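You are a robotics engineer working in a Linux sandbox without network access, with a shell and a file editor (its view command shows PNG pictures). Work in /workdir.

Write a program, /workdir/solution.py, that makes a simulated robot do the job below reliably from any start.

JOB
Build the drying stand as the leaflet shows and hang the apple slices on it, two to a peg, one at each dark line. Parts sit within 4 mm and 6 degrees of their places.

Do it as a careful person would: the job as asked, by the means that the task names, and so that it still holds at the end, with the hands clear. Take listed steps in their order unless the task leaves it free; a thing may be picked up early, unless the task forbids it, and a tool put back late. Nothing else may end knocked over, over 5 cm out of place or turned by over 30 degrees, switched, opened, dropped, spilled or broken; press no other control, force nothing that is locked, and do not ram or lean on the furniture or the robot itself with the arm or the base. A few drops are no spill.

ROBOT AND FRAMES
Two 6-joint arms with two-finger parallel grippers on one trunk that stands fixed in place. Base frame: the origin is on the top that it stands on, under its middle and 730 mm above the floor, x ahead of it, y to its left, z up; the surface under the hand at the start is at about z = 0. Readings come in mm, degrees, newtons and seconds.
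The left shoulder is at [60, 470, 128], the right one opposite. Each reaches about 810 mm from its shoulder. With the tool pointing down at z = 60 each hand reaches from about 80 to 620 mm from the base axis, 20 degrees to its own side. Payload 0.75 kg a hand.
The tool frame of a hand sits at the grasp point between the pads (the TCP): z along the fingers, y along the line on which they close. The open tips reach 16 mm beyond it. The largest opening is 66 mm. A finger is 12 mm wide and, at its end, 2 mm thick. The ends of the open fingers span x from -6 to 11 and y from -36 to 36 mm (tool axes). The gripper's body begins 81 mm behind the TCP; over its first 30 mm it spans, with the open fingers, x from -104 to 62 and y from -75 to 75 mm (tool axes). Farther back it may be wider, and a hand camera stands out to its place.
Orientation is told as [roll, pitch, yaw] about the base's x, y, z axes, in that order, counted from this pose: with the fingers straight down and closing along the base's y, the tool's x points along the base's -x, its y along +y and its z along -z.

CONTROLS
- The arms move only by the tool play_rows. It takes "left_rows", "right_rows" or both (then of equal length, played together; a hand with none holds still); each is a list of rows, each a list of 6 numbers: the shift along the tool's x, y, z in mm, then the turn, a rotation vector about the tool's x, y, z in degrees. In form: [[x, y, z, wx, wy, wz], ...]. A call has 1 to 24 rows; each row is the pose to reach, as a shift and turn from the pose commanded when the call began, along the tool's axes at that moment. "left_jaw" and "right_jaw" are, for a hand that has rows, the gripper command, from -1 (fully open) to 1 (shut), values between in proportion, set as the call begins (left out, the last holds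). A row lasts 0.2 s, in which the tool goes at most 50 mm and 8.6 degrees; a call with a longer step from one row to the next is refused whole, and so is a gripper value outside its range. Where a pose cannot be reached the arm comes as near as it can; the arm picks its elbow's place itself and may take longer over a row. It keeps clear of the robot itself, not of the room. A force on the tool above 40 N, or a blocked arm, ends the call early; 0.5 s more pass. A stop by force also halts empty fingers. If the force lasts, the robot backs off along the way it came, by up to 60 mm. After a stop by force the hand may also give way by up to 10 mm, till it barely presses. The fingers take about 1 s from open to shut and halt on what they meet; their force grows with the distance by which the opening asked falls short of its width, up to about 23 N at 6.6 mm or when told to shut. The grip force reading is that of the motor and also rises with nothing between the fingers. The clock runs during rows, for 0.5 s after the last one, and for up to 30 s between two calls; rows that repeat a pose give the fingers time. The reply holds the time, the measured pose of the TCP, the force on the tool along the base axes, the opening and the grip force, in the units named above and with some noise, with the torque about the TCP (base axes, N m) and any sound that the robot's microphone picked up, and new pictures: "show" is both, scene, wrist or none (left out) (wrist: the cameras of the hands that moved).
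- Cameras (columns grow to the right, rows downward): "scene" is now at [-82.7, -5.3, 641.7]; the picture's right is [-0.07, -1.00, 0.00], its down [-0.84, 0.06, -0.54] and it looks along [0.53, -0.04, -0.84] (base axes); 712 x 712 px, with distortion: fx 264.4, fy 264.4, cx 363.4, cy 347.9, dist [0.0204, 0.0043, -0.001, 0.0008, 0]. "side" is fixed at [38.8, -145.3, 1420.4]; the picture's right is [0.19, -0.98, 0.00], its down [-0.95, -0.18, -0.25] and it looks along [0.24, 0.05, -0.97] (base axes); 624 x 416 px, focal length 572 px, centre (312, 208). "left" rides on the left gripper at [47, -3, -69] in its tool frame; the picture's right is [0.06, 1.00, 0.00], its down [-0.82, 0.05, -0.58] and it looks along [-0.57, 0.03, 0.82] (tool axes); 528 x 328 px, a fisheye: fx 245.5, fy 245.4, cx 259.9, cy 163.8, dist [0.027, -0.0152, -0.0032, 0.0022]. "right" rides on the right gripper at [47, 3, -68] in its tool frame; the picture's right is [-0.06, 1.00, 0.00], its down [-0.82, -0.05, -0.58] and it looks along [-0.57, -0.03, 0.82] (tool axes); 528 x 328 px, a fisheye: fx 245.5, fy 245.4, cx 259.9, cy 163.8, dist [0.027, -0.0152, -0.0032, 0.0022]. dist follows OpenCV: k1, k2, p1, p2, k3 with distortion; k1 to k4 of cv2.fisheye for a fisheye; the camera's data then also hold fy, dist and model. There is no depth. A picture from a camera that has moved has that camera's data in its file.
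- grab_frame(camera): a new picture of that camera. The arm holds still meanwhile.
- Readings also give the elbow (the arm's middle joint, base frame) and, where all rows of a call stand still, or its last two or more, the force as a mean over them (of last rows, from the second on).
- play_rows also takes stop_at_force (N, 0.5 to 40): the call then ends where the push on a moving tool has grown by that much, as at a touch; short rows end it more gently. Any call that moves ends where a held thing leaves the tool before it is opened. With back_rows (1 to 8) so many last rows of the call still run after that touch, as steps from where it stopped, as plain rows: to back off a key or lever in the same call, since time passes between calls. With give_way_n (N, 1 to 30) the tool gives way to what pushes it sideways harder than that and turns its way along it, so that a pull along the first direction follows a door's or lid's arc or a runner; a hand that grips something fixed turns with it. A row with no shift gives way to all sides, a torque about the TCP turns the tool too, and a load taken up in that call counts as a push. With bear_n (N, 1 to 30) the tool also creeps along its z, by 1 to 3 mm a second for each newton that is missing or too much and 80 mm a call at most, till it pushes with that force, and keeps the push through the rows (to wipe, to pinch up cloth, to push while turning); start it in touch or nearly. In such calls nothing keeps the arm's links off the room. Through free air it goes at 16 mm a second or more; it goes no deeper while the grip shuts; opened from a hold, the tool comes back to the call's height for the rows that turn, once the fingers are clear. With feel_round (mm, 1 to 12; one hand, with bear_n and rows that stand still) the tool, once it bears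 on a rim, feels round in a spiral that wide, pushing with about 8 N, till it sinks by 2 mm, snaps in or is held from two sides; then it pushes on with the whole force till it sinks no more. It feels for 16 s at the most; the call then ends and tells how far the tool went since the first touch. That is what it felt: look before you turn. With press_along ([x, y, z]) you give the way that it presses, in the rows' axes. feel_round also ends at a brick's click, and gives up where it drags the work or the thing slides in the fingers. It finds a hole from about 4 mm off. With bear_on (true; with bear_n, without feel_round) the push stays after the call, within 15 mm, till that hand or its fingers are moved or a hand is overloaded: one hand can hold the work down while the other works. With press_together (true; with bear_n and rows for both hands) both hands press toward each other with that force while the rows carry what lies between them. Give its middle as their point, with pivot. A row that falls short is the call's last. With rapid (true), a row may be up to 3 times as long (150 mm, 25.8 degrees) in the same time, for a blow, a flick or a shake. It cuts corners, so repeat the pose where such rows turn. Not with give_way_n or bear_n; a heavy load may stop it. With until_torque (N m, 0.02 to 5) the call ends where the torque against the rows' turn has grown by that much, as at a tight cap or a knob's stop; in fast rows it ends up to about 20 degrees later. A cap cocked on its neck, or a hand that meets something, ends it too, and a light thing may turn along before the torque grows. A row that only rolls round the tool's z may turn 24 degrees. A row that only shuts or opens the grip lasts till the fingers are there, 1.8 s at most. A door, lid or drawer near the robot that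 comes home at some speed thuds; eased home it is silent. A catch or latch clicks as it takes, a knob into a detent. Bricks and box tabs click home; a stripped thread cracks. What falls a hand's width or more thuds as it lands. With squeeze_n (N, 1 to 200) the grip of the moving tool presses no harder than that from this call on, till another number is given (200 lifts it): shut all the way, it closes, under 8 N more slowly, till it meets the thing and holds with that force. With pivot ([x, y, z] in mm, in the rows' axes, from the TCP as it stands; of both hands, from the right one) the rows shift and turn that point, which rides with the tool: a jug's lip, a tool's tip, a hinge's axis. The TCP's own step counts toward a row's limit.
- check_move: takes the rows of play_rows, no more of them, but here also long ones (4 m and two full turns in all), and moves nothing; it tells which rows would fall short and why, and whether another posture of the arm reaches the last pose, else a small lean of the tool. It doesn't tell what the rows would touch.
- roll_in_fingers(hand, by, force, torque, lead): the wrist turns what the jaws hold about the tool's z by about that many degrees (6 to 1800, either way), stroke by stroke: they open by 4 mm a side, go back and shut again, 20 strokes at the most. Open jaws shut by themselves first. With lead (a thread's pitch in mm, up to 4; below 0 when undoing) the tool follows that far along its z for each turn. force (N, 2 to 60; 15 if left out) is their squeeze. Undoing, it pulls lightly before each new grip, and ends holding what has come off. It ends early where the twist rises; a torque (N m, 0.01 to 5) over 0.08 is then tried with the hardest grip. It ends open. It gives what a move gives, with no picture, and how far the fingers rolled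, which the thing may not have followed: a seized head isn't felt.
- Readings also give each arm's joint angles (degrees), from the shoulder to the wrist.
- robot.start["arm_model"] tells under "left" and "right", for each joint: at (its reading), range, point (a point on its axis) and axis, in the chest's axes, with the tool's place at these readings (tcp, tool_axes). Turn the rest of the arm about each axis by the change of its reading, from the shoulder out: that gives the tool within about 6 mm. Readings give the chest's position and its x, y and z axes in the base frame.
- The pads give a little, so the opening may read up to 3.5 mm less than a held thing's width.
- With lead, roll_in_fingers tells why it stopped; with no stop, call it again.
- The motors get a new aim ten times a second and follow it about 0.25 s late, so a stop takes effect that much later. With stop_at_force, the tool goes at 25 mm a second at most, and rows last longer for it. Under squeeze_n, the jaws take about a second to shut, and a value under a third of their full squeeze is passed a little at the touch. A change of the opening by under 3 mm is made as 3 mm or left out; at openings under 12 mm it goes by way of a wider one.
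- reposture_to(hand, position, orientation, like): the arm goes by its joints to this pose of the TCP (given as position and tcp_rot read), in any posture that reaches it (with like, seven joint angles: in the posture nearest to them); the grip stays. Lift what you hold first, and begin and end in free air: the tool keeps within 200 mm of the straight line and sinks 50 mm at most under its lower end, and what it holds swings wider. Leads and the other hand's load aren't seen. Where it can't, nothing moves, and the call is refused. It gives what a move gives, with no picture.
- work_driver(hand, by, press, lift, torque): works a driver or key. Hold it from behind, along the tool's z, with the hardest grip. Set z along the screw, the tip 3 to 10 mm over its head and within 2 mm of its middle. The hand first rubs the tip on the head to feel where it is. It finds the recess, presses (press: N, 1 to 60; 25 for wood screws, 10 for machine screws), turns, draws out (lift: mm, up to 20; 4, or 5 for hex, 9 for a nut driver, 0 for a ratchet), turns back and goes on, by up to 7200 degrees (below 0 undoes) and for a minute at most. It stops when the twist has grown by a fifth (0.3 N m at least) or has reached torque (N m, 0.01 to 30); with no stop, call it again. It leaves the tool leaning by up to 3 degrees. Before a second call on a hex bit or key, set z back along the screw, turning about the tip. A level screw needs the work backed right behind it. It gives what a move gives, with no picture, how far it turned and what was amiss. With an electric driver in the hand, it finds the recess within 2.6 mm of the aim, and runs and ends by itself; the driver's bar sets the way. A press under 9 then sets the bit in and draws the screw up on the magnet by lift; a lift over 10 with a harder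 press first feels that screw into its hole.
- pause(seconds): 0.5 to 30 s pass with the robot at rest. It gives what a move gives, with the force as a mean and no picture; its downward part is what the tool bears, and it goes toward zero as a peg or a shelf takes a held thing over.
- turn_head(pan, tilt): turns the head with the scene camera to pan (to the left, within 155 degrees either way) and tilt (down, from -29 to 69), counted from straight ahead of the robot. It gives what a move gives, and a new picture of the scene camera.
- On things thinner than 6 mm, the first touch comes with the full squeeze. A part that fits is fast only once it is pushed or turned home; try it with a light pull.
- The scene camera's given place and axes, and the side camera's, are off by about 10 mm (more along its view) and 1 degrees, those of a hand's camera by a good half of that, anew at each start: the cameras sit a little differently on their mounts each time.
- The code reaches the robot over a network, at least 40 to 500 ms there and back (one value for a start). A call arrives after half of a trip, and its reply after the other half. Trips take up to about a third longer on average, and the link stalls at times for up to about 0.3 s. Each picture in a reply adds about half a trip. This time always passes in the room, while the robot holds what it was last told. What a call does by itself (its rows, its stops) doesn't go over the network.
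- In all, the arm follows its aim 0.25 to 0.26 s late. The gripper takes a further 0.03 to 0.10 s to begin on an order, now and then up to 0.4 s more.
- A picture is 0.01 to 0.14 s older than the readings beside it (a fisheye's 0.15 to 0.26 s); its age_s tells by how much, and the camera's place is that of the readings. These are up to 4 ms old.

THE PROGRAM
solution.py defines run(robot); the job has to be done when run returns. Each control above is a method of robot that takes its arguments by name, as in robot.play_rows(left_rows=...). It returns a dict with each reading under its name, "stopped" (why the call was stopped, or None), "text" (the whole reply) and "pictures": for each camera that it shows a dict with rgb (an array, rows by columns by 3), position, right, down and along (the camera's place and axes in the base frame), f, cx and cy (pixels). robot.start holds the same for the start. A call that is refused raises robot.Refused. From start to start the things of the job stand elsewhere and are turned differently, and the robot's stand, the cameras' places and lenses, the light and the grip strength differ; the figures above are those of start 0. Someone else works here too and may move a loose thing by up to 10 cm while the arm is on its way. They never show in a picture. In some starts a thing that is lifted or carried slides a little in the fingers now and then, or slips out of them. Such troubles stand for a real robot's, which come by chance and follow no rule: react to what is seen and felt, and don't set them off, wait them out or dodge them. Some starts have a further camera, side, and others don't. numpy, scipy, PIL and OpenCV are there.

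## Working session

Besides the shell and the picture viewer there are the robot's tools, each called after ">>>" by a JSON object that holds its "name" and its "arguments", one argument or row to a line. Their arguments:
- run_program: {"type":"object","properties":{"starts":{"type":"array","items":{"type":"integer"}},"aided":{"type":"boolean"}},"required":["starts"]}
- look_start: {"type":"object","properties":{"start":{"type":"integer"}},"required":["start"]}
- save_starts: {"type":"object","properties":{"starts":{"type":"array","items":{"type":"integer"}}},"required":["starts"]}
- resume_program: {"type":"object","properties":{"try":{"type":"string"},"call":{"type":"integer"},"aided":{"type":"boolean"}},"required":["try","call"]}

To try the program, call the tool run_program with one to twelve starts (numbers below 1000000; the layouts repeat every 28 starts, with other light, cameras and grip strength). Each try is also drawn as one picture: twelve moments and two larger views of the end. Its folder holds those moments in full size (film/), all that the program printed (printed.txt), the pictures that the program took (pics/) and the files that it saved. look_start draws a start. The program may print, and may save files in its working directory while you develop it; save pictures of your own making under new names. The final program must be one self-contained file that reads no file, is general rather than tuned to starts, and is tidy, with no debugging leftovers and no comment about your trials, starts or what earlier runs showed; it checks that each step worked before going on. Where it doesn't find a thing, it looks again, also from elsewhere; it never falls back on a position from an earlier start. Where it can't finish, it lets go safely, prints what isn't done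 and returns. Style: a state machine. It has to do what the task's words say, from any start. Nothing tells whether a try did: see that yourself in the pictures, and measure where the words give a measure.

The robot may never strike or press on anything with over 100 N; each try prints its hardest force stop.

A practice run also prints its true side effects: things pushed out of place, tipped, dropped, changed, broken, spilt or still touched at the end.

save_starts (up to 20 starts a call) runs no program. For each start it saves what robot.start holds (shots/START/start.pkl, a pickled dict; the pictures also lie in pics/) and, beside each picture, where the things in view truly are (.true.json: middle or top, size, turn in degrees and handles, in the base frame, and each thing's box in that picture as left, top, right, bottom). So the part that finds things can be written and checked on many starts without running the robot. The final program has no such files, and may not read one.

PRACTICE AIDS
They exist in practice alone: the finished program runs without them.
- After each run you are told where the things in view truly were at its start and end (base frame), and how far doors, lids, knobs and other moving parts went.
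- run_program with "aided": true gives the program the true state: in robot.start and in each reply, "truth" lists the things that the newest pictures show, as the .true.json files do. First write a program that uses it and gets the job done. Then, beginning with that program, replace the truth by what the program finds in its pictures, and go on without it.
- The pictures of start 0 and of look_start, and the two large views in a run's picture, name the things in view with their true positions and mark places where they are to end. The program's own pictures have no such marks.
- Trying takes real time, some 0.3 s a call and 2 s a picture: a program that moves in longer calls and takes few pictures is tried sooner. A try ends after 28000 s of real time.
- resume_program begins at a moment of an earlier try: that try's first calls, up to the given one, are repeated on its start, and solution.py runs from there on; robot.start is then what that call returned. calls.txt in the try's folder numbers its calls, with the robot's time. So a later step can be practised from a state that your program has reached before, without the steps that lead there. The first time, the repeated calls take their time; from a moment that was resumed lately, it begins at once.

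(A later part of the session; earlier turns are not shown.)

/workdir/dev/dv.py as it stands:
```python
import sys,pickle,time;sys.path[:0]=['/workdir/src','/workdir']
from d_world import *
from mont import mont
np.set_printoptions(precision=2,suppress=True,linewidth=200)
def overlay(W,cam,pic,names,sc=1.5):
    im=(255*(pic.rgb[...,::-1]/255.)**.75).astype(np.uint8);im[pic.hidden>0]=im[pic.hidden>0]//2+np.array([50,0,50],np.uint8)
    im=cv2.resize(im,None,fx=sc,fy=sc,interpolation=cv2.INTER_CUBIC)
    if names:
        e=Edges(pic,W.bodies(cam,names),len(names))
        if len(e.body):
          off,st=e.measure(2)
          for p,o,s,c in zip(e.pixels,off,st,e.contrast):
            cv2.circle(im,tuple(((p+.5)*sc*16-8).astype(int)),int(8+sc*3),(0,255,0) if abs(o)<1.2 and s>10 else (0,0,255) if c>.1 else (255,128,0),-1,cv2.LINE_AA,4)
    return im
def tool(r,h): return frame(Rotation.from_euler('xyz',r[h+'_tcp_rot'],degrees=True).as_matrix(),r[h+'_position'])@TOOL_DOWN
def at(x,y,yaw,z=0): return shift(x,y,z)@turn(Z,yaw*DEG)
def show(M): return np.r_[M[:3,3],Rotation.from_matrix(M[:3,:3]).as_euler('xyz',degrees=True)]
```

```bash
cd /workdir; cat src/d_world.py; cat src/h_grips.py
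```

```text
from c_vision import *

# ---------------------------------------------------------------- what is known of the room

STRAY = spread(0.6, 0.15)
ARM_ERROR = np.r_[np.array([1, 1, 1, 1.3, 1.6, 2]) * DEG, np.full(12, 0.4 * DEG), np.full(6, 0.3),
                  1, 1, 1, np.full(3, 0.3 * DEG), np.sqrt(np.diag(STRAY))]
MODEL_ERROR = spread(0.08, 0.06)
IN_PLACE = 0.55


class World:
    """A Kalman filter over the arms' errors and the poses of cameras and things, each on its parent."""

    def __init__(self):
        self.cov, self.slot = np.zeros((0, 0)), {}
        self.parent, self.seat = {}, {}
        self.head, self.joints, self.opening = np.eye(4), {}, {}
        self.lay_table(2000.0 * np.array([(-1, -1), (-1, 1), (1, 1), (1, -1)]))
        self.error = {hand: np.zeros(len(ARM_ERROR)) for hand in HANDS}
        for hand in HANDS:
            self.reset(hand, np.diag(ARM_ERROR ** 2))

    def lay_table(self, outline):
        """Takes these for the corners of the table top."""
        self.outline = outline
        self.table = block_shape((*np.sort(outline, 0).reshape(2, 2, 2).mean(1).T, (-40, -10)), colour=TABLE)

    def reset(self, name, cov):
        if name not in self.slot:
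            self.slot[name] = slice(len(self.cov), len(self.cov) + len(cov))
            self.cov = np.pad(self.cov, (0, len(cov)))
        slot = self.slot[name]
        self.cov[slot] = self.cov[:, slot] = 0
        self.cov[slot, slot] = cov

    def put(self, name, parent, seat, cov):
        """Takes it that a thing sits so on its parent (None for the table)."""
        self.parent[name], self.seat[name] = parent, seat
        self.reset(name, cov)

    def loosen(self, name, cov):
        end = self.slot[name].stop
        self.cov[end - 6:end, end - 6:end] += cov

    def turn_round(self, name):
        """Turns a thing half round about its z, with all that is known of its place."""
        half, slot = turn(Z, np.pi), self.slot[name]
        self.seat[name] = self.seat[name] @ half
        self.cov[slot] = adjoint(half) @ self.cov[slot]
        self.cov[:, slot] = self.cov[:, slot] @ adjoint(half).T

    def children(self, name):
        return [child for child in self.things() if self.parent[child] == name]

    def family(self, name):
        return [name] + [member for child in self.children(name) for member in self.family(child)]

    def things(self):
        return [name for name in self.seat if kind_of(name) in SHAPES]

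    def read_joints(self, hand, joints):
        """The arm's unmodelled error fades, and a new one grows, as it moves on."""
        if hand in self.joints:
            distance, angle = gap(forward(hand, self.joints[hand]), forward(hand, joints))
            kept, end = np.exp(-(distance + 3.5 * angle) / 150), self.slot[hand].stop
            self.error[hand] = np.r_[self.error[hand][:-6], kept * self.error[hand][-6:]]
            self.cov[end - 6:end] *= kept
            self.cov[:, end - 6:end] *= kept
            self.loosen(hand, (1 - kept ** 2) * STRAY)
        self.joints[hand] = joints

    @staticmethod
    def error_terms(hand, joints):
        return np.hstack([np.diag(term) for term in (np.ones(6), np.sin(joints), np.cos(joints), sag(hand, joints))])

    def true_tool(self, hand, joints):
        """Where the tool truly is when the joints read so."""
        error, stand = self.error[hand], shift(*SHOULDER[hand])
        tool = forward(hand, joints + self.error_terms(hand, joints) @ error[:-12])
        return stand @ twist(error[-12:-6]) @ inverse(stand) @ tool @ twist(error[-6:])

    def joints_for(self, hand, tool):
        """What the joints must read for the tool to be truly there."""
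        joints = solve(hand, tool)
        for _ in range(4):
            step = np.linalg.solve(jacobian(hand, joints) + 1e-9 * np.eye(6),
                                   untwist(inverse(self.true_tool(hand, joints)) @ tool))
            joints = joints + np.clip(step, -0.3, 0.3)
        return joints

    def pose(self, name):
        if name in HANDS:
            return self.true_tool(name, self.joints[name])
        if name in (None, "head"):
            return self.head if name else np.eye(4)
        return self.pose(self.parent[name]) @ self.seat[name]

    def poses(self, names):
        known = {}

        def pose(name):
            if name not in known:
                known[name] = pose(self.parent[name]) @ self.seat[name] if name in self.seat else self.pose(name)
            return known[name]

        return [pose(name) for name in names]

    def sensitivity(self, name):
        """The twist of a pose, in its own frame, for each error of the filter."""
        if name in self.seat:
            matrix = adjoint(inverse(self.seat[name])) @ self.sensitivity(self.parent[name])
            matrix[:, self.slot[name]] = np.eye(6)
            return matrix
        matrix = np.zeros((6, len(self.cov)))
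        if name in HANDS:
            joints = self.joints[name]
            stand = inverse(forward(name, joints)) @ shift(*SHOULDER[name])
            matrix[:, self.slot[name]] = np.c_[jacobian(name, joints) @ self.error_terms(name, joints),
                                               adjoint(stand), np.eye(6)]
        return matrix

    def relative_sensitivity(self, names, base):
        own, (base_pose, *poses) = self.sensitivity(base), self.poses([base] + names)
        return np.concatenate([self.sensitivity(name) - adjoint(inverse(pose) @ base_pose) @ own
                               for name, pose in zip(names, poses)])

    def doubt(self, name, base, point=(0, 0, 0)):
        """Standard deviations of a thing's point and of its turn (degrees) in its own axes, as seen from base."""
        matrix = adjoint(shift(*np.negative(point))) @ self.relative_sensitivity([name], base)
        return np.sqrt(np.diag(matrix @ self.cov @ matrix.T)) / np.repeat([1, DEG], 3)

    def state(self):
        return dict(self.parent), dict(self.seat), dict(self.error), dict(self.slot), self.cov.copy()

    def restore(self, state):
        *tables, cov = state
        self.parent, self.seat, self.error, self.slot = map(dict, tables)
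        self.cov = cov.copy()

    def correct(self, state, change):
        _, seats, errors, _, _ = state
        self.seat = {name: seat @ twist(change[self.slot[name]]) for name, seat in seats.items()}
        self.error = {hand: error + change[self.slot[hand]] for hand, error in errors.items()}

    def has_room(self, kind, pose, others):
        """Whether a thing could be there without lying within these others or within the table."""
        points = carry(pose, SHAPES[kind].filling(150))
        depths = [SHAPES[kind_of(name)].distance(carry(inverse(at), points)) for name, at in zip(others, self.poses(others))]
        return (np.min([points[:, Z], *depths], 0) < -1.5).mean() < 0.04

    def arm_bodies(self, hand):
        tool = self.pose(hand)
        frames = links(hand, solve(hand, tool))
        return [(gripper_shape(round(self.opening[hand])), tool), (UPPER_ARM_SHAPE, frames[1]), (FOREARM_SHAPE, frames[2])]

    def bodies(self, camera, names):
        """Shapes and poses in the camera's frame: first those named, then all that may lie before or behind them."""
        names = names + [name for name in self.things() if name not in names]
        eye, *poses = self.poses([camera] + names)
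        bodies = [(open_fingers_shape(self.opening[name]) if name in HANDS else SHAPES[kind_of(name)], pose)
                  for name, pose in zip(names, poses)]
        bodies += [body for hand in self.joints if hand != self.parent[camera] for body in self.arm_bodies(hand)]
        return [(shape, inverse(eye) @ pose) for shape, pose in bodies + [(self.table, np.eye(4))]]

    def match(self, camera, picture, names, least=IN_PLACE):
        """Fits the things to the picture and learns from those that show where they should.

        Returns, for each thing with enough of its edges in view, the share of them that was found.
        """
        start, count = self.state(), len(names)
        matrix = self.relative_sensitivity(names, camera)
        prior = matrix @ self.cov @ matrix.T + np.kron(np.eye(count), MODEL_ERROR)
        edges = Edges(picture, self.bodies(camera, names), count)
        if len(edges.body) < 8:
            return {}
        firmness = np.linalg.inv(prior)
        gain = self.cov @ matrix.T @ firmness
        change, support, trusted = gain @ edges.search(np.linalg.cholesky(prior)), {}, np.ones(count)
        for reach in (5, 3, 2, 2):
            self.correct(start, change)
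            edges = Edges(picture, self.bodies(camera, names), count)
            if len(edges.body) < 8:
                self.restore(start)
                return {}
            offset, strength = edges.measure(reach)
            worth = np.minimum(strength / 25, 1) ** 2 * np.where(edges.crowded(), 0.1, 1) / 0.5 ** 2
            so_far, residual = matrix @ change, offset
            for _ in range(4):
                weight = worth * trusted[edges.body] / (1 + (residual / (0.3 * reach)) ** 2) ** 1.5
                normal, right = edges.information(offset, weight, count)
                twists = np.linalg.solve(normal + firmness, right + normal @ so_far)
                residual = offset - (edges.across * (twists - so_far).reshape(count, 6)[edges.body]).sum(1)
            change = gain @ twists
            if reach == 2:
                found = (abs(residual) < np.maximum(1.2, 0.55 * picture.focal[0] / edges.range)) & (strength > 10)
                counts = np.clip(edges.contrast / 0.35, 0.1, 1) * np.where(found, 1, edges.telling)
                due = np.bincount(edges.body, counts, count)
                share = np.bincount(edges.body, counts * found, count) / np.maximum(due, 1e-6)
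                trusted = (share >= least) * trusted
                support = {name: share[i] for i, name in enumerate(names) if due[i] >= 6}
        self.correct(start, change)
        self.cov = self.cov - gain @ (prior - np.linalg.inv(normal + firmness)) @ gain.T
        self.cov = (self.cov + self.cov.T) / 2
        return support

    def choose(self, camera, picture, name, parent, seats, cov):
        """Tries a thing, with all that it bears, on each of these seats and keeps the best fit."""
        start, best = self.state(), (-1, None, {})
        for seat in seats:
            self.restore(start)
            self.put(name, parent, seat, cov)
            support = self.match(camera, picture, self.family(name), 0.3)
            best = max(best, (sum(support.values()), self.state(), support), key=lambda entry: entry[0])
        self.restore(best[1])
        return best[2]
from g_arms import *

# ---------------------------------------------------------------- places, grips and the choice between them

HANG = CORE_RADIUS - PEG_RADIUS
UP, FRONT = np.array([0, 0, 1.0]), np.array([0, -1.0, 0])
HALF_TURNS = turn(Z, np.array([0, np.pi]))
ROLLS = turn(Y, np.arange(0, 360, 15) * DEG)
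SYMMETRIES = {"foot": HALF_TURNS[:1], "mast": HALF_TURNS, "bar": np.r_[HALF_TURNS, HALF_TURNS @ turn(X, np.pi)],
              "peg": ROLLS, "slice": np.r_[ROLLS, ROLLS @ HALF_TURNS[1]]}

# A part goes to its seat on the place named "on"; it meets that part "depth" before, coming from the side "out".
# It first stops "aside" of that line where it would hide its place from the hand's camera.
Place = collections.namedtuple("Place", "kind on seat out depth aside", defaults=[np.zeros(3)])
PLACES = {"socket": Place("mast", "ground", shift(0, SOCKET_Y, BOARD_TOP), UP, SOCKET_TOP - BOARD_TOP),
          "fork": Place("bar", "socket", shift(z=FORK_FLOOR + 15), UP, MAST_HEIGHT - FORK_FLOOR, 30 * FRONT)}
for hole, hole_x in enumerate(HOLES, 1):
    PLACES[f"hole {hole}"] = Place("peg", "fork", shift(hole_x, -12), FRONT, TENON)
    for row, line in zip(("inner", "outer"), DARK_LINES):
        PLACES[f"{row} line of peg {hole}"] = Place("slice", f"hole {hole}", shift(0, -line, -HANG), FRONT,
                                                    PEG_LENGTH - line + SLICE_HALF)
STAND_OFF = 20
SLANTS = collections.defaultdict(lambda: (0,), slice=(0, -20, 20))


def working_order(foot):
    """The places in the leaflet's order: far pegs first, and slices in turns that keep the bar in balance."""
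    first, last = np.linalg.norm(carry(foot, [(HOLES[0], 0, 0), (HOLES[-1], 0, 0)]) - SHOULDER["right"], axis=1)
    holes = (1, 2, 3, 4) if first > last else (4, 3, 2, 1)
    return (["socket", "fork"] + [f"hole {hole}" for hole in holes]
            + [f"{row} line of peg {holes[i]}" for row in ("inner", "outer") for i in (2, 0, 3, 1)])


def way_in(place, copy, slant, out):
    """A part's pose on its base while it is so far out. A slice is held clear of its peg, and may start slanted."""
    offset = place.out * out + place.aside * (out >= place.depth + STAND_OFF) + UP * HANG * (place.kind == "slice")
    return shift(*offset) @ place.seat @ copy @ turn(X, slant * DEG * np.clip(out / place.depth, 0, 1))


# The tool's pose on a part, the part's width there, the opening to come with, and whether it leaves the joint free.
Grip = collections.namedtuple("Grip", "pose width opening cost fits")


def make_grip(point, side, lean, short, width, opening, cost, fits=True, way=UPRIGHT):
    """From above a part that lies this way, turned by side and leant about the closing line; short of the point."""
    pose = shift(*point) @ inverse(way) @ turn(Z, side * DEG) @ TOOL_DOWN @ turn(Y, lean * DEG) @ shift(z=-short)
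    return Grip(pose, width, opening, cost, fits)


def blindness(y, side, lean):
    """The cost of a grip on a peg whose camera doesn't see well beyond the tenon."""
    return 7 if side > 0 or y < -50 else max(TENON + 14 - y - 50 / np.cos(lean * DEG), 0) / 2


GRIPS = {
    "mast": [make_grip((0, 0, 124), 0, lean, 8, 36, 62, cost)
             for lean, cost in ((-30, 2), (-15, 0.5), (0, 0), (10, 1), (75, 3), (90, 3))]
    + [make_grip((0, 0, height), side, lean, 8, width, 62, 3, lean > 70)
       for height in (70, 95) for side, width in ((0, 36), (90, 24)) for lean in (-90, -60, 45, 60, 75, 90)],
    "bar": [make_grip((x, 0, 2), 0, lean, 8, 24, 52, abs(lean) / 30 + (x < 0) * 2)
            for x in (30, -30) for lean in (-45, -30, -15, 0, 15, 30, 45)]
    + [make_grip((x, 0, 0), 0, lean, 8, 30, 56, 5, False, ON_SIDE) for x in (35, -35) for lean in (-30, 0, 30)],
    "peg": [make_grip((0, y, 0), side, lean, short, 11, 28, blindness(y, side, lean) + abs(lean - 40) / 25 + short / 4, y > -50)
            for y in (-21, -34, -74) for side in (-90, 90) for lean in (-35, -20, 0, 15, 30, 38, 45, 60) for short in (6, 12)],
    "slice": [make_grip((0, 0, 21), 0, lean, short, 8, 24, cost) for lean, short, cost in ((-30, 9, 2), (0, 9, 0), (30, 9, 2), (0, 13, 4))]
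    + [make_grip((0, 0, 21.2), 0, lean, 14, 20, 30, 5, False, ON_SIDE) for lean in (-20, 0, 20)]}

Plan = collections.namedtuple("Plan", "cost hand grip copy slant", defaults=[None, 0])
PASSING, MISSING = 8, 3
LIFT = 45


def rate(space, tools, needs):
    """The cost of each row of tool poses, whose columns need these clearances; infinite where it can't be done."""
    joints = solve(space.hand, tools)
    room = leeway(joints).min(1)
    tightness = (np.maximum(25 - room, 0) / 8) ** 2 + np.maximum(9 - room, 0)
    costs = np.where(room > 0, tightness + tools[:, 0, Z, Z] + 1, np.inf)
    for column, need in enumerate(needs):
        alive = np.isfinite(costs)
        spare = space.clearance(joints[alive, column]) - need
        costs[alive] += np.where(spare > 0, (np.maximum(4 - spare, 0) / 3) ** 2, np.inf)
    return costs


def rate_grips(world, hand, name, grips, poses):
    """The costs, by grip and row of poses, of holding a part at each pose of a row.

    The hand backs off from the first pose; the last one need only be within reach.
    """
    costs = np.full((len(grips), len(poses)), np.inf)
    for opening in {grip.opening for grip in grips}:
        chosen = [i for i, grip in enumerate(grips) if grip.opening == opening]
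        tools = (poses @ np.array([grips[i].pose for i in chosen])[:, None, None]).reshape(-1, *poses.shape[1:])
        tools = np.concatenate([tools[:, :1] @ shift(z=np.array([-25, -60])), tools], 1)
        space = Space(world, hand, opening, world.family(name), other_arm=False)
        costs[chosen] = rate(space, tools, (1, 3) + (0.5,) * (poses.shape[1] - 1)).reshape(len(chosen), -1)
    return costs


def rate_takes(world, hand, name, grips):
    """The costs, by grip and symmetric copy, of lifting a part from where it is."""
    lifts = shift(z=np.array([0, LIFT, -3]))
    return rate_grips(world, hand, name, grips, lifts @ (world.pose(name) @ SYMMETRIES[kind_of(name)])[:, None])


def rate_places(world, hand, name, grips, place, base, outs=None):
    """The costs, by grip, slant and symmetric copy, of bringing a part home; a hand on its side sees and aims badly."""
    tools = base @ place.seat @ SYMMETRIES[place.kind] @ np.array([grip.pose for grip in grips])[:, None]
    own = 8 * tools[..., Z, Y] ** 4 + [[0 if grip.fits else np.inf] for grip in grips]
    costs = []
    for slant in SLANTS[place.kind]:
        poses = [base @ way_in(place, SYMMETRIES[place.kind], slant, out)
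                 for out in (*(outs or (0, place.depth, place.depth + STAND_OFF)), -8)]
        costs.append(rate_grips(world, hand, name, grips, np.stack(poses, 1)) + abs(slant) / 8)
    return np.stack(costs, 1) + own[:, None]


def crowding(kind, giver):
    """The costs, by a taker's grip and its symmetric copy, of its nearness to a giver that holds the part so."""
    distances = []
    for grip in GRIPS[kind]:
        balls = gripper_balls(grip.opening)
        tools = inverse(giver.pose) @ SYMMETRIES[kind] @ grip.pose
        distances.append((gripper_shape(giver.opening).distance(carry(tools, balls[:, :3])) - balls[:, 3]).min(-1))
    distances = np.array(distances)
    return np.where(distances > 10, (np.maximum(35 - distances, 0) / 10) ** 2, np.inf)


@functools.lru_cache(None)
def pair_costs(kind):
    return np.array([crowding(kind, grip).min(1) for grip in GRIPS[kind]])


def rate_onward(world, name, place, base, misses, passes):
    """The costs, by hand and grip, of getting a part home with so many hand-overs at the most.

    Each time that a hand has missed the place counts against it.
    """
    grips = GRIPS[place.kind]
    own = np.array([grip.cost for grip in grips])
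    costs = {hand: rate_places(world, hand, name, grips, place, base).min((1, 2)) + own + MISSING * misses[hand]
             for hand in HANDS}
    for _ in range(passes):
        costs = {hand: np.minimum(costs[hand], PASSING + own / 2 + (costs[OTHER[hand]] + pair_costs(place.kind)).min(1))
                 for hand in HANDS}
    return costs


def plan_picking(world, name, place, base, misses):
    """The best way to pick a part for a place, where it goes with that hand or by way of the other."""
    grips, plans = GRIPS[place.kind], []
    for hand, onward in rate_onward(world, name, place, base, misses, 2).items():
        costs = rate_takes(world, hand, name, grips) + onward[:, None]
        best, copy = np.unravel_index(costs.argmin(), costs.shape)
        plans.append(Plan(costs.min(), hand, grips[best], SYMMETRIES[place.kind][copy]))
    return min(plans, key=lambda plan: plan.cost)


def plan_putting(world, hand, name, grip, place, base, misses):
    """The best way on for a part that a hand holds: with that hand, or with another grip of the other."""
    own = rate_places(world, hand, name, [grip], place, base)[0] + MISSING * misses[hand]
    passing = PASSING + rate_onward(world, name, place, base, misses, 1)[OTHER[hand]] + crowding(place.kind, grip).min(1)
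    slant, copy = np.unravel_index(own.argmin(), own.shape)
    return min(Plan(own.min(), hand, grip, SYMMETRIES[place.kind][copy], SLANTS[place.kind][slant]),
               Plan(passing.min(), OTHER[hand], GRIPS[place.kind][passing.argmin()]), key=lambda plan: plan.cost)


def plan_retaking(world, name, place, base):
    """The best way to take hold of a part that sits near its seat."""
    grips, plans = GRIPS[place.kind], []
    poses = shift(z=np.array([0, -3])) @ (world.pose(name) @ SYMMETRIES[place.kind])[:, None]
    for hand in HANDS:
        costs = (rate_grips(world, hand, name, grips, poses) + [[grip.cost] for grip in grips]
                 + rate_places(world, hand, name, grips, place, base, [0])[:, 0])
        best, copy = np.unravel_index(costs.argmin(), costs.shape)
        plans.append(Plan(costs.min(), hand, grips[best], SYMMETRIES[place.kind][copy]))
    return min(plans, key=lambda plan: plan.cost)


def plan_laying(world, hand, name, grip, homes):
    """A pose to leave a held part at: one of these, or else on a free spot of the table."""
    kind = kind_of(name)
    spots = np.array(list(itertools.product(range(180, 560, 60), range(-480, 500, 80), (10,))), float)
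    room = np.min([inside_outline(world.outline, spots)] + [SHAPES[kind_of(other)].distance(carry(inverse(world.pose(other)), spots))
                                                          for other in world.things() if other != name], 0)
    spots = spots[np.argsort(abs(np.linalg.norm(spots - SHOULDER[hand], axis=1) - 400) / 4 - np.minimum(room, 150))[:5]]
    ways = lying(kind, UPRIGHT) if kind == "slice" else LYING[kind]
    laid = [shift(*spot[:2]) @ turn(Z, yaw * DEG) @ way for spot in spots for yaw in range(0, 360, 45) for way in ways]
    for choices in filter(len, (homes, *(shift(z=drop) @ laid for drop in (0, 7, 15, 25, 40)))):
        poses = (np.array(choices)[:, None] @ SYMMETRIES[kind]).reshape(-1, 4, 4)
        costs = rate_grips(world, hand, name, [grip], shift(z=np.array([0, LIFT, -3])) @ poses[:, None])[0]
        if np.isfinite(costs.min()):
            return poses[costs.argmin()]
    return None


ATTITUDES = np.array([turn(Z, way * DEG) @ turn(Y, tilt * DEG) @ turn(Z, (roll - way) * DEG) @ TOOL_DOWN
                      for tilt in (0, 20, 40, 60) for way in range(0, 360, 30 if tilt else 360) for roll in range(0, 360, 30)])
SIGHT = np.array([-np.sin(20 * DEG), 0, np.cos(20 * DEG)])


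def plan_view(world, hand, point, distance, side):
    """A tool pose whose camera sees a point from that far, and as nearly as may be from that side."""
    sights = ATTITUDES[:, :3, :3] @ SIGHT
    tools = frame(position=point - distance * sights) @ ATTITUDES @ shift(*-world.seat[hand + " camera"][:3, 3])
    space = Space(world, hand, world.opening[hand])
    costs = (rate(space, tools[:, None], (TRAVEL_MARGIN + 8,)) + 20 * (1 + sights @ unit(np.array(side, float)))
             + np.linalg.norm((solve(hand, tools) - world.joints[hand]) * JOINT_LEVERS, axis=1) / 300)
    for best in np.argsort(costs)[:40]:
        eye = shift(*(distance * sights[best] - point))
        depth, _ = cast([(shape, eye @ pose) for shape, pose in space.bodies], sights[best][None])
        if np.isfinite(costs[best]) and depth[0] > distance - 50:
            return tools[best]
    return None


def plan_meeting(world, giver, name, held, grip):
    """Where two hands best meet with a part: the giver's tool pose and the taker's symmetric copy of its grip."""
    taker, kind = OTHER[giver], kind_of(name)
    holds = world.seat[name] @ SYMMETRIES[kind] @ grip.pose
    crowded = crowding(kind, held)[[other is grip for other in GRIPS[kind]]][0]
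    spots = shift(*np.array(list(itertools.product((260, 340), (-60, 60), (250, 310)))).T)
    gives = (spots[:, None] @ ATTITUDES).reshape(-1, 4, 4)
    costs = rate(Space(world, giver, world.opening[giver], other_arm=False), gives[:, None], (30,))
    chosen = np.argsort(costs)[:300]
    gives, costs = gives[chosen], costs[chosen, None] + crowded
    takes = (gives[:, None] @ holds)[np.isfinite(costs)]
    costs[np.isfinite(costs)] += rate(Space(world, taker, grip.opening, [name], other_arm=False),
                                      np.stack([takes, takes @ shift(z=-60)], 1), (25, 25))
    best, copy = np.unravel_index(costs.argmin(), costs.shape)
    return (gives[best], SYMMETRIES[kind][copy]) if np.isfinite(costs[best, copy]) else None
```

```bash
cd /workdir; cp -r src src_ctx10; cat dev/ed.py; cat dev/ck.py; cat dev/hook.py; cat dev/lk.py; cat dev/t85.py
```

```text
def sub(p,*pairs):
    p='/workdir/src/'+p if '/' not in p else p
    s=open(p).read()
    for a,b in pairs:
        if isinstance(a,tuple): a=s[s.index(a[0]):s.index(a[1],s.index(a[0])) if a[1] else None]
        assert s.count(a)==1,(p,a,s.count(a))
        s=s.replace(a,b)
    open(p,'w').write(s)
from dv import *
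import glob,i_job as J
from i_job import *
def ck(run,tag):
    f=sorted(glob.glob(f'/workdir/runs/{run}*/ck/*{tag}*'))[0];return pickle.load(open(f,'rb'))[1]
def who(sp,q):
    out=[];B=sp.bodies
    for b in B:
        sp.bodies=[b];out.append(round(float(sp.clearance(q[None])[0]),1))
    sp.bodies=B;return out
"""development wrapper: checkpoints, look dumps, terse log"""
import sys,os,glob,pickle,time,traceback
sys.path[:0]=['/workdir/src','/workdir/dev','/workdir']
import numpy as np, i_job as J
from dv import overlay,show
import cv2
class Rec:
    def __init__(s,r): s.r=r;s.start=r.start;s.Refused=r.Refused;s.n=0;s.log=[];s.clock=r.start['clock'];s.truth=None
    def __getattr__(s,name):
        f=getattr(s.r,name)
        def g(**k):
            r=f(**k);s.n+=1;s.clock=r.get('clock',s.clock)
            if r.get('truth'): s.truth=r['truth']
            s.log.append((s.n,name,k,{a:b for a,b in r.items() if a not in('pictures','arm_model')}));return r
        return g
F=None
def P(*a): print(*a,file=F);F.flush()
def run(robot,stop=None,dump=True,tweak=None):
    global F
    F=open('log.txt','w');rec=Rec(robot);job=None;os.makedirs('ck',exist_ok=True);os.makedirs('lk',exist_ok=True)
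    if robot.start['clock']>0.05:
        for f in sorted(glob.glob('/workdir/runs/*/ck/*.pkl'),key=os.path.getmtime,reverse=True):
            if abs(float(f.split('_')[-1][:-4])-robot.start['clock'])<0.06:
                rec.n,job=pickle.load(open(f,'rb'))
                if np.allclose(job.body.reply['right_position'],robot.start.get('right_position',job.body.reply['right_position']),atol=1): break
                job=None
        if job is None: print('no checkpoint',robot.start['clock']);return
        job.body.robot=rec;P('resumed',f)
    else: job=J.Job(rec)
    m0=J.World.match;cnt=[0]
    def match(W,cam,pic,names,*a,**k):
        before=pickle.dumps(W) if dump else None;t=time.time()
        sup=m0(W,cam,pic,names,*a,**k);cnt[0]+=1
        P('   m%d c%d %s'%(cnt[0],rec.n,cam[0]),' '.join('%s:%.2f'%(n.replace('slice','s').replace('peg','p'),v) for n,v in sup.items()))
        if dump and (not a or dump>1):
            if not hasattr(pic,'file'):
                pic.file=os.path.abspath('lk/p%03d.pkl'%cnt[0]);d=dict(pic.__dict__,blurred={},rgb=pic.rgb.astype(np.uint8));pickle.dump(d,open(pic.file,'wb'))
            pickle.dump((before,cam,pic.file,names,{k:v for k,v in zip('p s e'.split(),W.state()[:3])},rec.truth),open('lk/m%03d.pkl'%cnt[0],'wb'))
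        return sup
    J.World.match=match;J.print=P
    l0=J.Drive.learn
    def learn(d,b,a,mv):
        e=J.untwist(J.inverse(J.forward(d.hand,d.aim))@J.forward(d.hand,a))
        P('      c%d %s moved %.1f miss %.2f mm %.2f deg'%(rec.n,d.hand[0],J.gap(J.forward(d.hand,b),J.forward(d.hand,a))[0],np.linalg.norm(e[:3]),np.linalg.norm(e[3:])/J.DEG),((a-d.aim)/J.DEG).round(2),d.way.astype(int));l0(d,b,a,mv)
    J.Drive.learn=learn
    def offset(j): return J.untwist(J.inverse(j.world.pose(j.base)@j.place.seat)@j.world.pose(j.part)@J.inverse(j.plan.copy)@J.shift(*J.TIPS[j.place.kind]))/np.repeat([1,J.DEG],3)-np.r_[J.TIPS[j.place.kind],0,0,0]
    g0=J.Job.gauge
    def gauge(j):
        r=g0(j);P('    ',offset(j).round(1),j.body.reply[j.hand+'_wrist_force']);return r
    J.Job.gauge=gauge
    l1=J.Job.locate
    def locate(j,h):
        r=l1(j,h);P('seated' if r>=J.IN_PLACE else 'unseen',(J.untwist(J.inverse(j.place.seat)@j.world.seat[j.part])/np.repeat([1,J.DEG],3)).round(1));return r
    J.Job.locate=locate
    if tweak: tweak(job)
    t0=time.time()
    try:
        while job.state!=J.State.DONE:
            job.body.robot=None;job.picture=None;job.body.reply={k:v for k,v in job.body.reply.items() if k!='pictures' or job.state==J.State.PREPARE}
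            pickle.dump((rec.n,job),open('ck/%04d_%s_%.1f.pkl'%(rec.n,job.state.name,rec.clock),'wb'));job.body.robot=rec
            P('== c%d t%.0f real%.0f %s %s %s %s'%(rec.n,rec.clock,time.time()-t0,job.state.name,job.part,job.goal,job.hand))
            if stop and stop(job): break
            if job.state in(J.State.PUSH,J.State.THREAD): P('push',offset(job).round(1))
            job.step()
    except Exception: P(traceback.format_exc());print(traceback.format_exc()[-400:])
    pickle.dump(rec.log,open('calls.pkl','wb'))
    P('undone',job.undone());print('undone',job.undone(),'end',job.state.name,len(job.filled)-1,'calls',rec.n,'real %.0f'%(time.time()-t0))
"""python lk.py RUN scale cols [crop=x0,y0,x1,y1] m1 m2r(raw) m3n(rematch) ..."""
from dv import *
import i_job,glob
def load(run,m):
    d=glob.glob(f'/workdir/runs/{run}*')[0]
    before,cam,pf,names,after,truth=pickle.load(open(f'{d}/lk/m{m:03d}.pkl','rb'));W=pickle.loads(before)
    if "outline" not in W.__dict__: W.lay_table(W.table if W.table is not None else 2000.0*np.array([(-1,-1),(-1,1),(1,1),(1,-1)]))
    p=Picture.__new__(Picture);p.__dict__=pickle.load(open(pf,'rb'));p.rgb=p.rgb.astype(np.float32)
    return W,cam,p,names,after,truth
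if __name__=='__main__':
    run,sc,cols=sys.argv[1],float(sys.argv[2]),int(sys.argv[3]);ims=[];crop=None;lab=[]
    for a in sys.argv[4:]:
        if a.startswith('crop='): crop=[int(int(v)*sc) for v in a[5:].split(',')];continue
        W,cam,p,names,after,truth=load(run,int(a.rstrip('rnb')))
        if a[-1]=='n': print(a,{k:round(v,2) for k,v in W.match(cam,p,names).items()})
        elif a[-1]!='b': W.parent,W.seat,W.error=after['p'],after['s'],after['e']
        if a[-1]=='r': p.hidden[:]=0
        im=overlay(W,cam,p,[] if a[-1]=='r' else [n for n in W.things() if n!='leaflet'],sc)
        ims.append(im[crop[1]:crop[3],crop[0]:crop[2]] if crop else im);lab.append(a)
    mont(ims,'/workdir/v/a.png',cols,1,labels=lab)
from lk import *
import re
np.set_printoptions(precision=1,suppress=True,linewidth=200)
out=[]
for d in sorted(glob.glob('/workdir/runs/02[5789]_*')+glob.glob('/workdir/runs/030_*')):
    run=d.split('/')[-1];st='';seen={};g=[]
    for l in open(d+'/log.txt'):
        if l.startswith('=='):
            st=l.split()[4]
            if 'fork' in l: break
        if l.startswith('     ['): g.append(round(float(l[l.index('[')+1:l.index(']')].split()[2])))
        m=re.match(r' +m(\d+) c(\d+) [lr] mast:([\d.]+)$',l.rstrip())
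        if m and st in('PICK','BRING','LINE_UP','PUSH','HAND_OVER','WITHDRAW') and m[2] not in seen:
            try: W,cam,p,names,after,_=load(run,int(m[1]))
            except FileNotFoundError: continue
            if W.parent['mast']==cam.split()[0]: seen[m[2]]=(int(m[1]),st,float(m[3]),W.seat['mast'],after['s']['mast'],cam)
    v=list(seen.values())
    if not v: continue
    out+=[(run,)+x[:3] for x in v]
    k=[i for i,x in enumerate(v) if x[1]=='BRING']
    if not k: continue
    v=v[k[0]-1:];s0=v[0][3];gp=inverse(s0)
    print(run[-11:],v[0][5][0],'h%.0f'%gp[2,3],'side%d'%(abs(gp[0,1])>0.7),'lean%.0f'%(np.arccos(-gp[2,2])/DEG*np.sign(gp[2,0])),' '.join('%.2f(%.0f)'%(x[2],np.linalg.norm((inverse(s0)@x[4])[:2,3])) for x in v[:7]),g[:8])
pickle.dump(out,open('/tmp/heldmast.pkl','wb'))
```

```bash
cd /workdir; cat src/g_arms.py; cat src/f_plan.py
```

```text
from f_plan import *

# ---------------------------------------------------------------- moving and looking

FRICTION = np.array([0.3, 0.5, 0.38, 0.16, 0.12, 0.3]) * DEG
STILL = 0.12 / JOINT_LEVERS
OPEN = 66
CAMERA_MOUNT = spread((3.6, 3.6, 6.5), 0.4)
HEAD_MOUNT = spread((7, 7, 12), 0.8)


class Trouble(Exception):
    """A step did not go as planned."""


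def read_tool(reply, hand):
    rotation = Rotation.from_euler("xyz", reply[hand + "_tcp_rot"], degrees=True).as_matrix()
    return frame(rotation, reply[hand + "_position"]) @ TOOL_DOWN


class Drive:
    """Learns how far each soft joint stays off its command: by a bias, and by friction against its way."""

    def __init__(self, hand):
        self.hand, self.command, self.aim, self.way = hand, None, None, np.zeros(6)
        self.play = np.c_[np.zeros(6), FRICTION]
        self.cov = np.tile(np.diag([0.3, 0.08]) ** 2 * DEG ** 2, (6, 1, 1))

    def command_for(self, joints, way):
        return joints - sag(self.hand, joints) - self.play[:, 0] + way * self.play[:, 1]

    def learn(self, before, after, moving):
        travel = abs(after - before) + 0.3 * np.linalg.norm(after - before)
        self.cov += np.diag([1, 0.03]) * (0.025 * DEG + 0.3 * DEG * np.sqrt(np.minimum(travel, 0.5)))[:, None, None] ** 2
        rows = np.c_[np.ones(6), -self.way]
        surprise = self.command_for(after, self.way) - self.command
        lever = np.einsum("jab,jb->ja", self.cov, rows)
        gain = moving[:, None] * lever / ((lever * rows).sum(1) + (0.08 * DEG) ** 2)[:, None]
        self.play += gain * surprise[:, None]
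        self.play[:, 1] = np.clip(self.play[:, 1], 0.2 * FRICTION, 3 * FRICTION)
        self.cov -= gain[:, :, None] * lever[:, None]


class Body:
    """The robot's arms, grippers and cameras, in terms of where the tools truly are."""

    def __init__(self, robot, world):
        self.robot, self.world = robot, world
        self.drives = {hand: Drive(hand) for hand in HANDS}
        self.read(robot.start)

    def read(self, reply):
        self.reply = reply
        for hand in HANDS:
            self.world.read_joints(hand, solve(hand, read_tool(reply, hand)))
            self.world.opening[hand] = reply[hand + "_grip_width"]

    def anchor(self, hand, joints):
        """Commands a posture outright, so that the command is known again."""
        drive = self.drives[hand]
        command = drive.command_for(joints, 0)
        tool = forward(hand, command)
        angles = Rotation.from_matrix((tool @ TOOL_DOWN)[:3, :3]).as_euler("xyz", degrees=True)
        self.read(self.robot.reposture_to(hand=hand, position=tool[:3, 3].tolist(), orientation=angles.tolist(),
                                          like=np.insert(command * MIRROR[hand] / DEG, 2, 0).tolist()))
        drive.command, drive.aim, drive.way = command, joints, np.zeros(6)

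    def play(self, hand, commands, **options):
        drive = self.drives[hand]
        for first in range(0, len(commands), 24):
            part = np.array(commands[first:first + 24])
            rows = [untwist(step) / np.repeat([1, DEG], 3) for step in inverse(forward(hand, drive.command)) @ forward(hand, part)]
            self.read(self.robot.play_rows(**{hand + "_rows": np.array(rows).tolist()},
                                           **(options if first + 24 >= len(commands) else {})))
            drive.command = part[-1]
            if self.reply["stopped"] or "out of reach" in self.reply["text"]:
                drive.command = None
                raise Trouble(f"the {hand} arm was stopped: {self.reply['stopped'] or 'out of reach'}")

    def follow(self, hand, postures, speed, free=True, **options):
        """Moves through postures, as the joints should read them, by at most speed mm in a row.

        A free move starts from where the arm is and teaches its drive; one in contact goes on from the last aim.
        """
        drive = self.drives[hand]
        if drive.command is None:
            self.anchor(hand, self.world.joints[hand])
        before = self.world.joints[hand]
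        commands, moving = [drive.command], np.zeros(6, bool)
        for last, joints in zip([before if free else drive.aim, *postures], postures):
            if leeway(joints) < min(-2.5, leeway(last) - 0.5):
                raise Trouble(f"the {hand} arm can't reach there")
            moving |= abs(joints - last) > STILL
            drive.way = np.where(abs(joints - last) > STILL, np.sign(joints - last), drive.way * moving)
            commands.append(drive.command_for(joints, drive.way))
        drive.aim = postures[-1]
        self.play(hand, paced(hand, np.array(commands), speed) + [commands[-1]] * 2, **options)
        if free:
            drive.learn(before, self.world.joints[hand], moving)

    def slide(self, hand, tool, speed=12, free=True, **options):
        """Moves the tool straight to a pose."""
        start = self.world.true_tool(hand, self.world.joints[hand] if free else self.drives[hand].aim)
        self.follow(hand, [self.world.joints_for(hand, pose) for pose in between(start, tool)], speed, free, **options)

    def settle(self, hand, tool, spot=np.eye(4), within=(0.7, 0.7, 1.2)):
        """Slides to a pose and corrects what the soft joints leave, till a spot of the tool is within so many mm."""
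        for attempt in range(10):
            miss = untwist(inverse(tool @ spot) @ self.world.pose(hand) @ spot)
            if max(np.linalg.norm(miss[:3] / within), np.linalg.norm(miss[3:]) / (0.6 * DEG)) < 1 + attempt / 10:
                break
            self.slide(hand, tool)

    def creep(self, hand, tool, spot, within):
        """Goes on toward a pose with no joint turning back, so that none jumps about within its play.

        The errors of a spot of the tool are weighed against each other by the twist that is within bounds.
        """
        drive, joints = self.drives[hand], self.world.joints[hand]
        miss = untwist(inverse(self.world.pose(hand) @ spot) @ tool @ spot)
        motion = adjoint(inverse(spot)) @ jacobian(hand, joints) * drive.way
        step = drive.way * nnls(motion / within[:, None], miss / within)[0]
        drive.play[:, 0] += drive.command_for(joints, drive.way) - drive.command
        drive.aim, command = joints + step, drive.command + step
        self.play(hand, paced(hand, np.array([drive.command, command]), 3) + [command] * 2)

    def travel(self, hand, tool, ignore=(), **options):
        """Moves the tool to a pose on a way that keeps clear of everything."""
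        world = self.world
        space = Space(world, hand, world.opening[hand], ignore)
        route = space.route(solve(hand, world.pose(hand)), solve(hand, tool))
        if route is None:
            raise Trouble(f"the {hand} arm finds no free way")
        way = np.concatenate([np.linspace(a, b, int(abs(b - a).max() / 0.15) + 2)[1:] for a, b in zip(route, route[1:])])
        self.follow(hand, [world.joints_for(hand, pose) for pose in forward(hand, way)],
                    28 if world.children(hand) else 40, **options)

    def relax(self, hand):
        """Takes the pull off the joints, so that the arm stays where it is."""
        self.drives[hand].aim = self.world.joints[hand]
        self.follow(hand, [self.world.joints[hand]], 12, False)

    def grip(self, hand, opening, squeeze=200):
        self.play(hand, [self.drives[hand].command] * 5, squeeze_n=squeeze, **{hand + "_jaw": max(1 - 2 * opening / OPEN, -1)})

    def picture(self, camera):
        """A picture from the head, or from a hand that stands still."""
        if camera == "scene":
            picture = Picture(self.robot.grab_frame(camera=camera)["pictures"][camera])
            self.world.head = picture.pose
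            return picture
        hand = self.world.parent[camera]
        self.play(hand, [self.drives[hand].command], show="wrist")
        picture = Picture(self.reply["pictures"][hand])
        picture.hide_fingers(inverse(self.world.seat[camera]), self.world.opening[hand])
        return picture


def paced(hand, commands, speed):
    """Rows along a path of commands that start and end gently."""
    tools = forward(hand, commands)
    steps = [max(distance, 6.5 * angle, 1e-6) for distance, angle in map(gap, tools, tools[1:])]
    along = np.r_[0, np.cumsum(np.maximum(steps, abs(np.diff(commands, axis=0)).max(1) * 200))]
    count = int(np.ceil(along[-1] / speed)) + 2 * (along[-1] > 2 * speed)
    strides = np.minimum(np.minimum(np.arange(1, count + 1), np.arange(count, 0, -1)) / 3, 1)
    marks = np.cumsum(strides) / strides.sum() * along[-1]
    return list(np.stack([np.interp(marks, along, column) for column in commands.T], 1))
from e_search import *

# ---------------------------------------------------------------- planning moves

ROOMY = 40
TRAVEL_MARGIN = 22
JOINT_LEVERS = np.array([500, 500, 400, 150, 200, 100])
BODY_BALLS = np.array([(x, y, -88, 22) for x in (-15, 15) for y in (-60, -30, 0, 30, 60)]
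                      + [(-5, 0, -120, 38), (0, 0, -160, 46), (0, 0, -200, 48), (-90, 0, -118, 34),
                         (-50, 0, -125, 25), (52, 0, -78, 19), (42, 0, -100, 24)], float)
LINK_BALLS = {1: np.array([(0, 0, z, 50) for z in (215, 290)], float),
              2: np.array([(x, 0, 0, 50) for x in (0, 60, 120, 180, 240)], float)}


def gripper_balls(opening):
    """Balls (x, y, z, radius) that fill the gripper."""
    balls = [(22, 17, -52, 12)]
    for depth in (1.5, 7, 15, 26, 41, 59, 76):
        (x0, x1), y = finger_section(depth)
        radius = np.ptp(y) / 2
        balls += [(x, np.mean(y), 16 - depth, radius) for x in np.linspace(x0 + radius, x1 - radius, 3)]
    balls = np.array(balls) + (0, opening / 2, 0, 0)
    return np.r_[balls, balls * (1, -1, 1, 1), BODY_BALLS]


def load_balls(shape, seat):
    """Balls that cover a held thing."""
    size = np.ptp(shape.bounds, axis=0)
    counts = np.ceil(size / max(size.min(), 12) - 0.3).astype(int)
    cells = (np.array(list(np.ndindex(*counts))) + 0.5) * size / counts + shape.bounds[0]
    return np.c_[carry(seat, cells), np.full(len(cells), 0.7 * (size / counts).max())]


class Space:
    """The free room of one arm, with its fingers opened so far and with what it holds."""

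    def __init__(self, world, hand, opening, ignore=(), other_arm=True):
        self.hand, self.wall = hand, world.table.bounds[1, X]
        held = world.children(hand)
        self.balls = np.concatenate([gripper_balls(opening)] + [
            load_balls(SHAPES[kind_of(name)], world.seat[name]) for name in held if name not in ignore])
        names = [name for name in world.things() if name not in held and name not in ignore]
        self.bodies = [(SHAPES[kind_of(name)], pose) for name, pose in zip(names, world.poses(names))]
        self.bodies += [(TRUNK_SHAPE, np.eye(4))] + (world.arm_bodies(OTHER[hand]) if other_arm else [])

    def clearance(self, joints):
        """For each posture: the least distance to anything, ROOMY at the most."""
        frames = links(self.hand, joints)
        parts = [(frames[-1], self.balls)] + [(frames[link], balls) for link, balls in LINK_BALLS.items()]
        centres = np.concatenate([carry(pose, balls[:, :3]) for pose, balls in parts], -2)
        radii = np.concatenate([balls[:, 3] for _, balls in parts]) + 0 * centres[..., Z]
        free = np.minimum(np.minimum(centres[..., Z], self.wall - centres[..., X]) - radii, ROOMY)
        for shape, pose in self.bodies:
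            local = carry(inverse(pose), centres)
            near = np.maximum(shape.bounds[0] - local, local - shape.bounds[1]).max(-1) < radii + free
            free[near] = np.minimum(free[near], shape.distance(local[near]) - radii[near])
        return free.min(-1)

    def route(self, start, goal):
        """Postures from start to goal with free straight ways between them; None if there are none."""
        ends = np.array([start, goal])
        slack = np.minimum(self.clearance(ends), TRAVEL_MARGIN) - 2
        tools = forward(self.hand, ends)
        raised = solve(self.hand, np.concatenate([shift(z=np.array([40, 90, 160])) @ tools[:, None],
                                                  tools[:, None] @ shift(z=np.array([-40, -90]))], 1)).reshape(-1, 6)
        for count, widening in ((0, 0.15), (60, 0.15), (300, 0.1), (300, 0.02)):
            blend = start + RANDOM.uniform(0, 1, (count, 1)) * (goal - start)
            nodes = np.r_[raised, blend + RANDOM.normal((0, -15, 0, 0, 0, 0), (20, 20, 20, 15, 20, 30), (count, 6)) * DEG]
            nodes = np.r_[ends, nodes[(leeway(nodes) > 0) & (self.clearance(nodes) > TRAVEL_MARGIN)]]
            costs, proved = 30 + np.linalg.norm((nodes[:, None] - nodes) * JOINT_LEVERS, axis=-1), set()
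            for _ in range(150):
                lengths, before = dijkstra(costs, indices=0, return_predecessors=True)
                if np.isinf(lengths[1]):
                    break
                chain = [1]
                while chain[0]:
                    chain.insert(0, before[chain[0]])
                for a, b in set(zip(chain, chain[1:])) - proved:
                    if not self.passable(nodes[a], nodes[b], ends, slack, widening):
                        costs[a, b] = np.inf
                        break
                    proved.add((a, b))
                else:
                    return nodes[chain]
        return None

    def passable(self, a, b, ends, slack, widening):
        """The margin may be smaller only near the ends of the whole route."""
        way = np.linspace(a, b, int(np.linalg.norm((b - a) * JOINT_LEVERS) / 12) + 2)
        from_ends = np.linalg.norm((way[:, None] - ends) * JOINT_LEVERS, axis=-1)
        return (self.clearance(way) >= np.minimum((slack + widening * from_ends).min(1), TRAVEL_MARGIN)).all()
```

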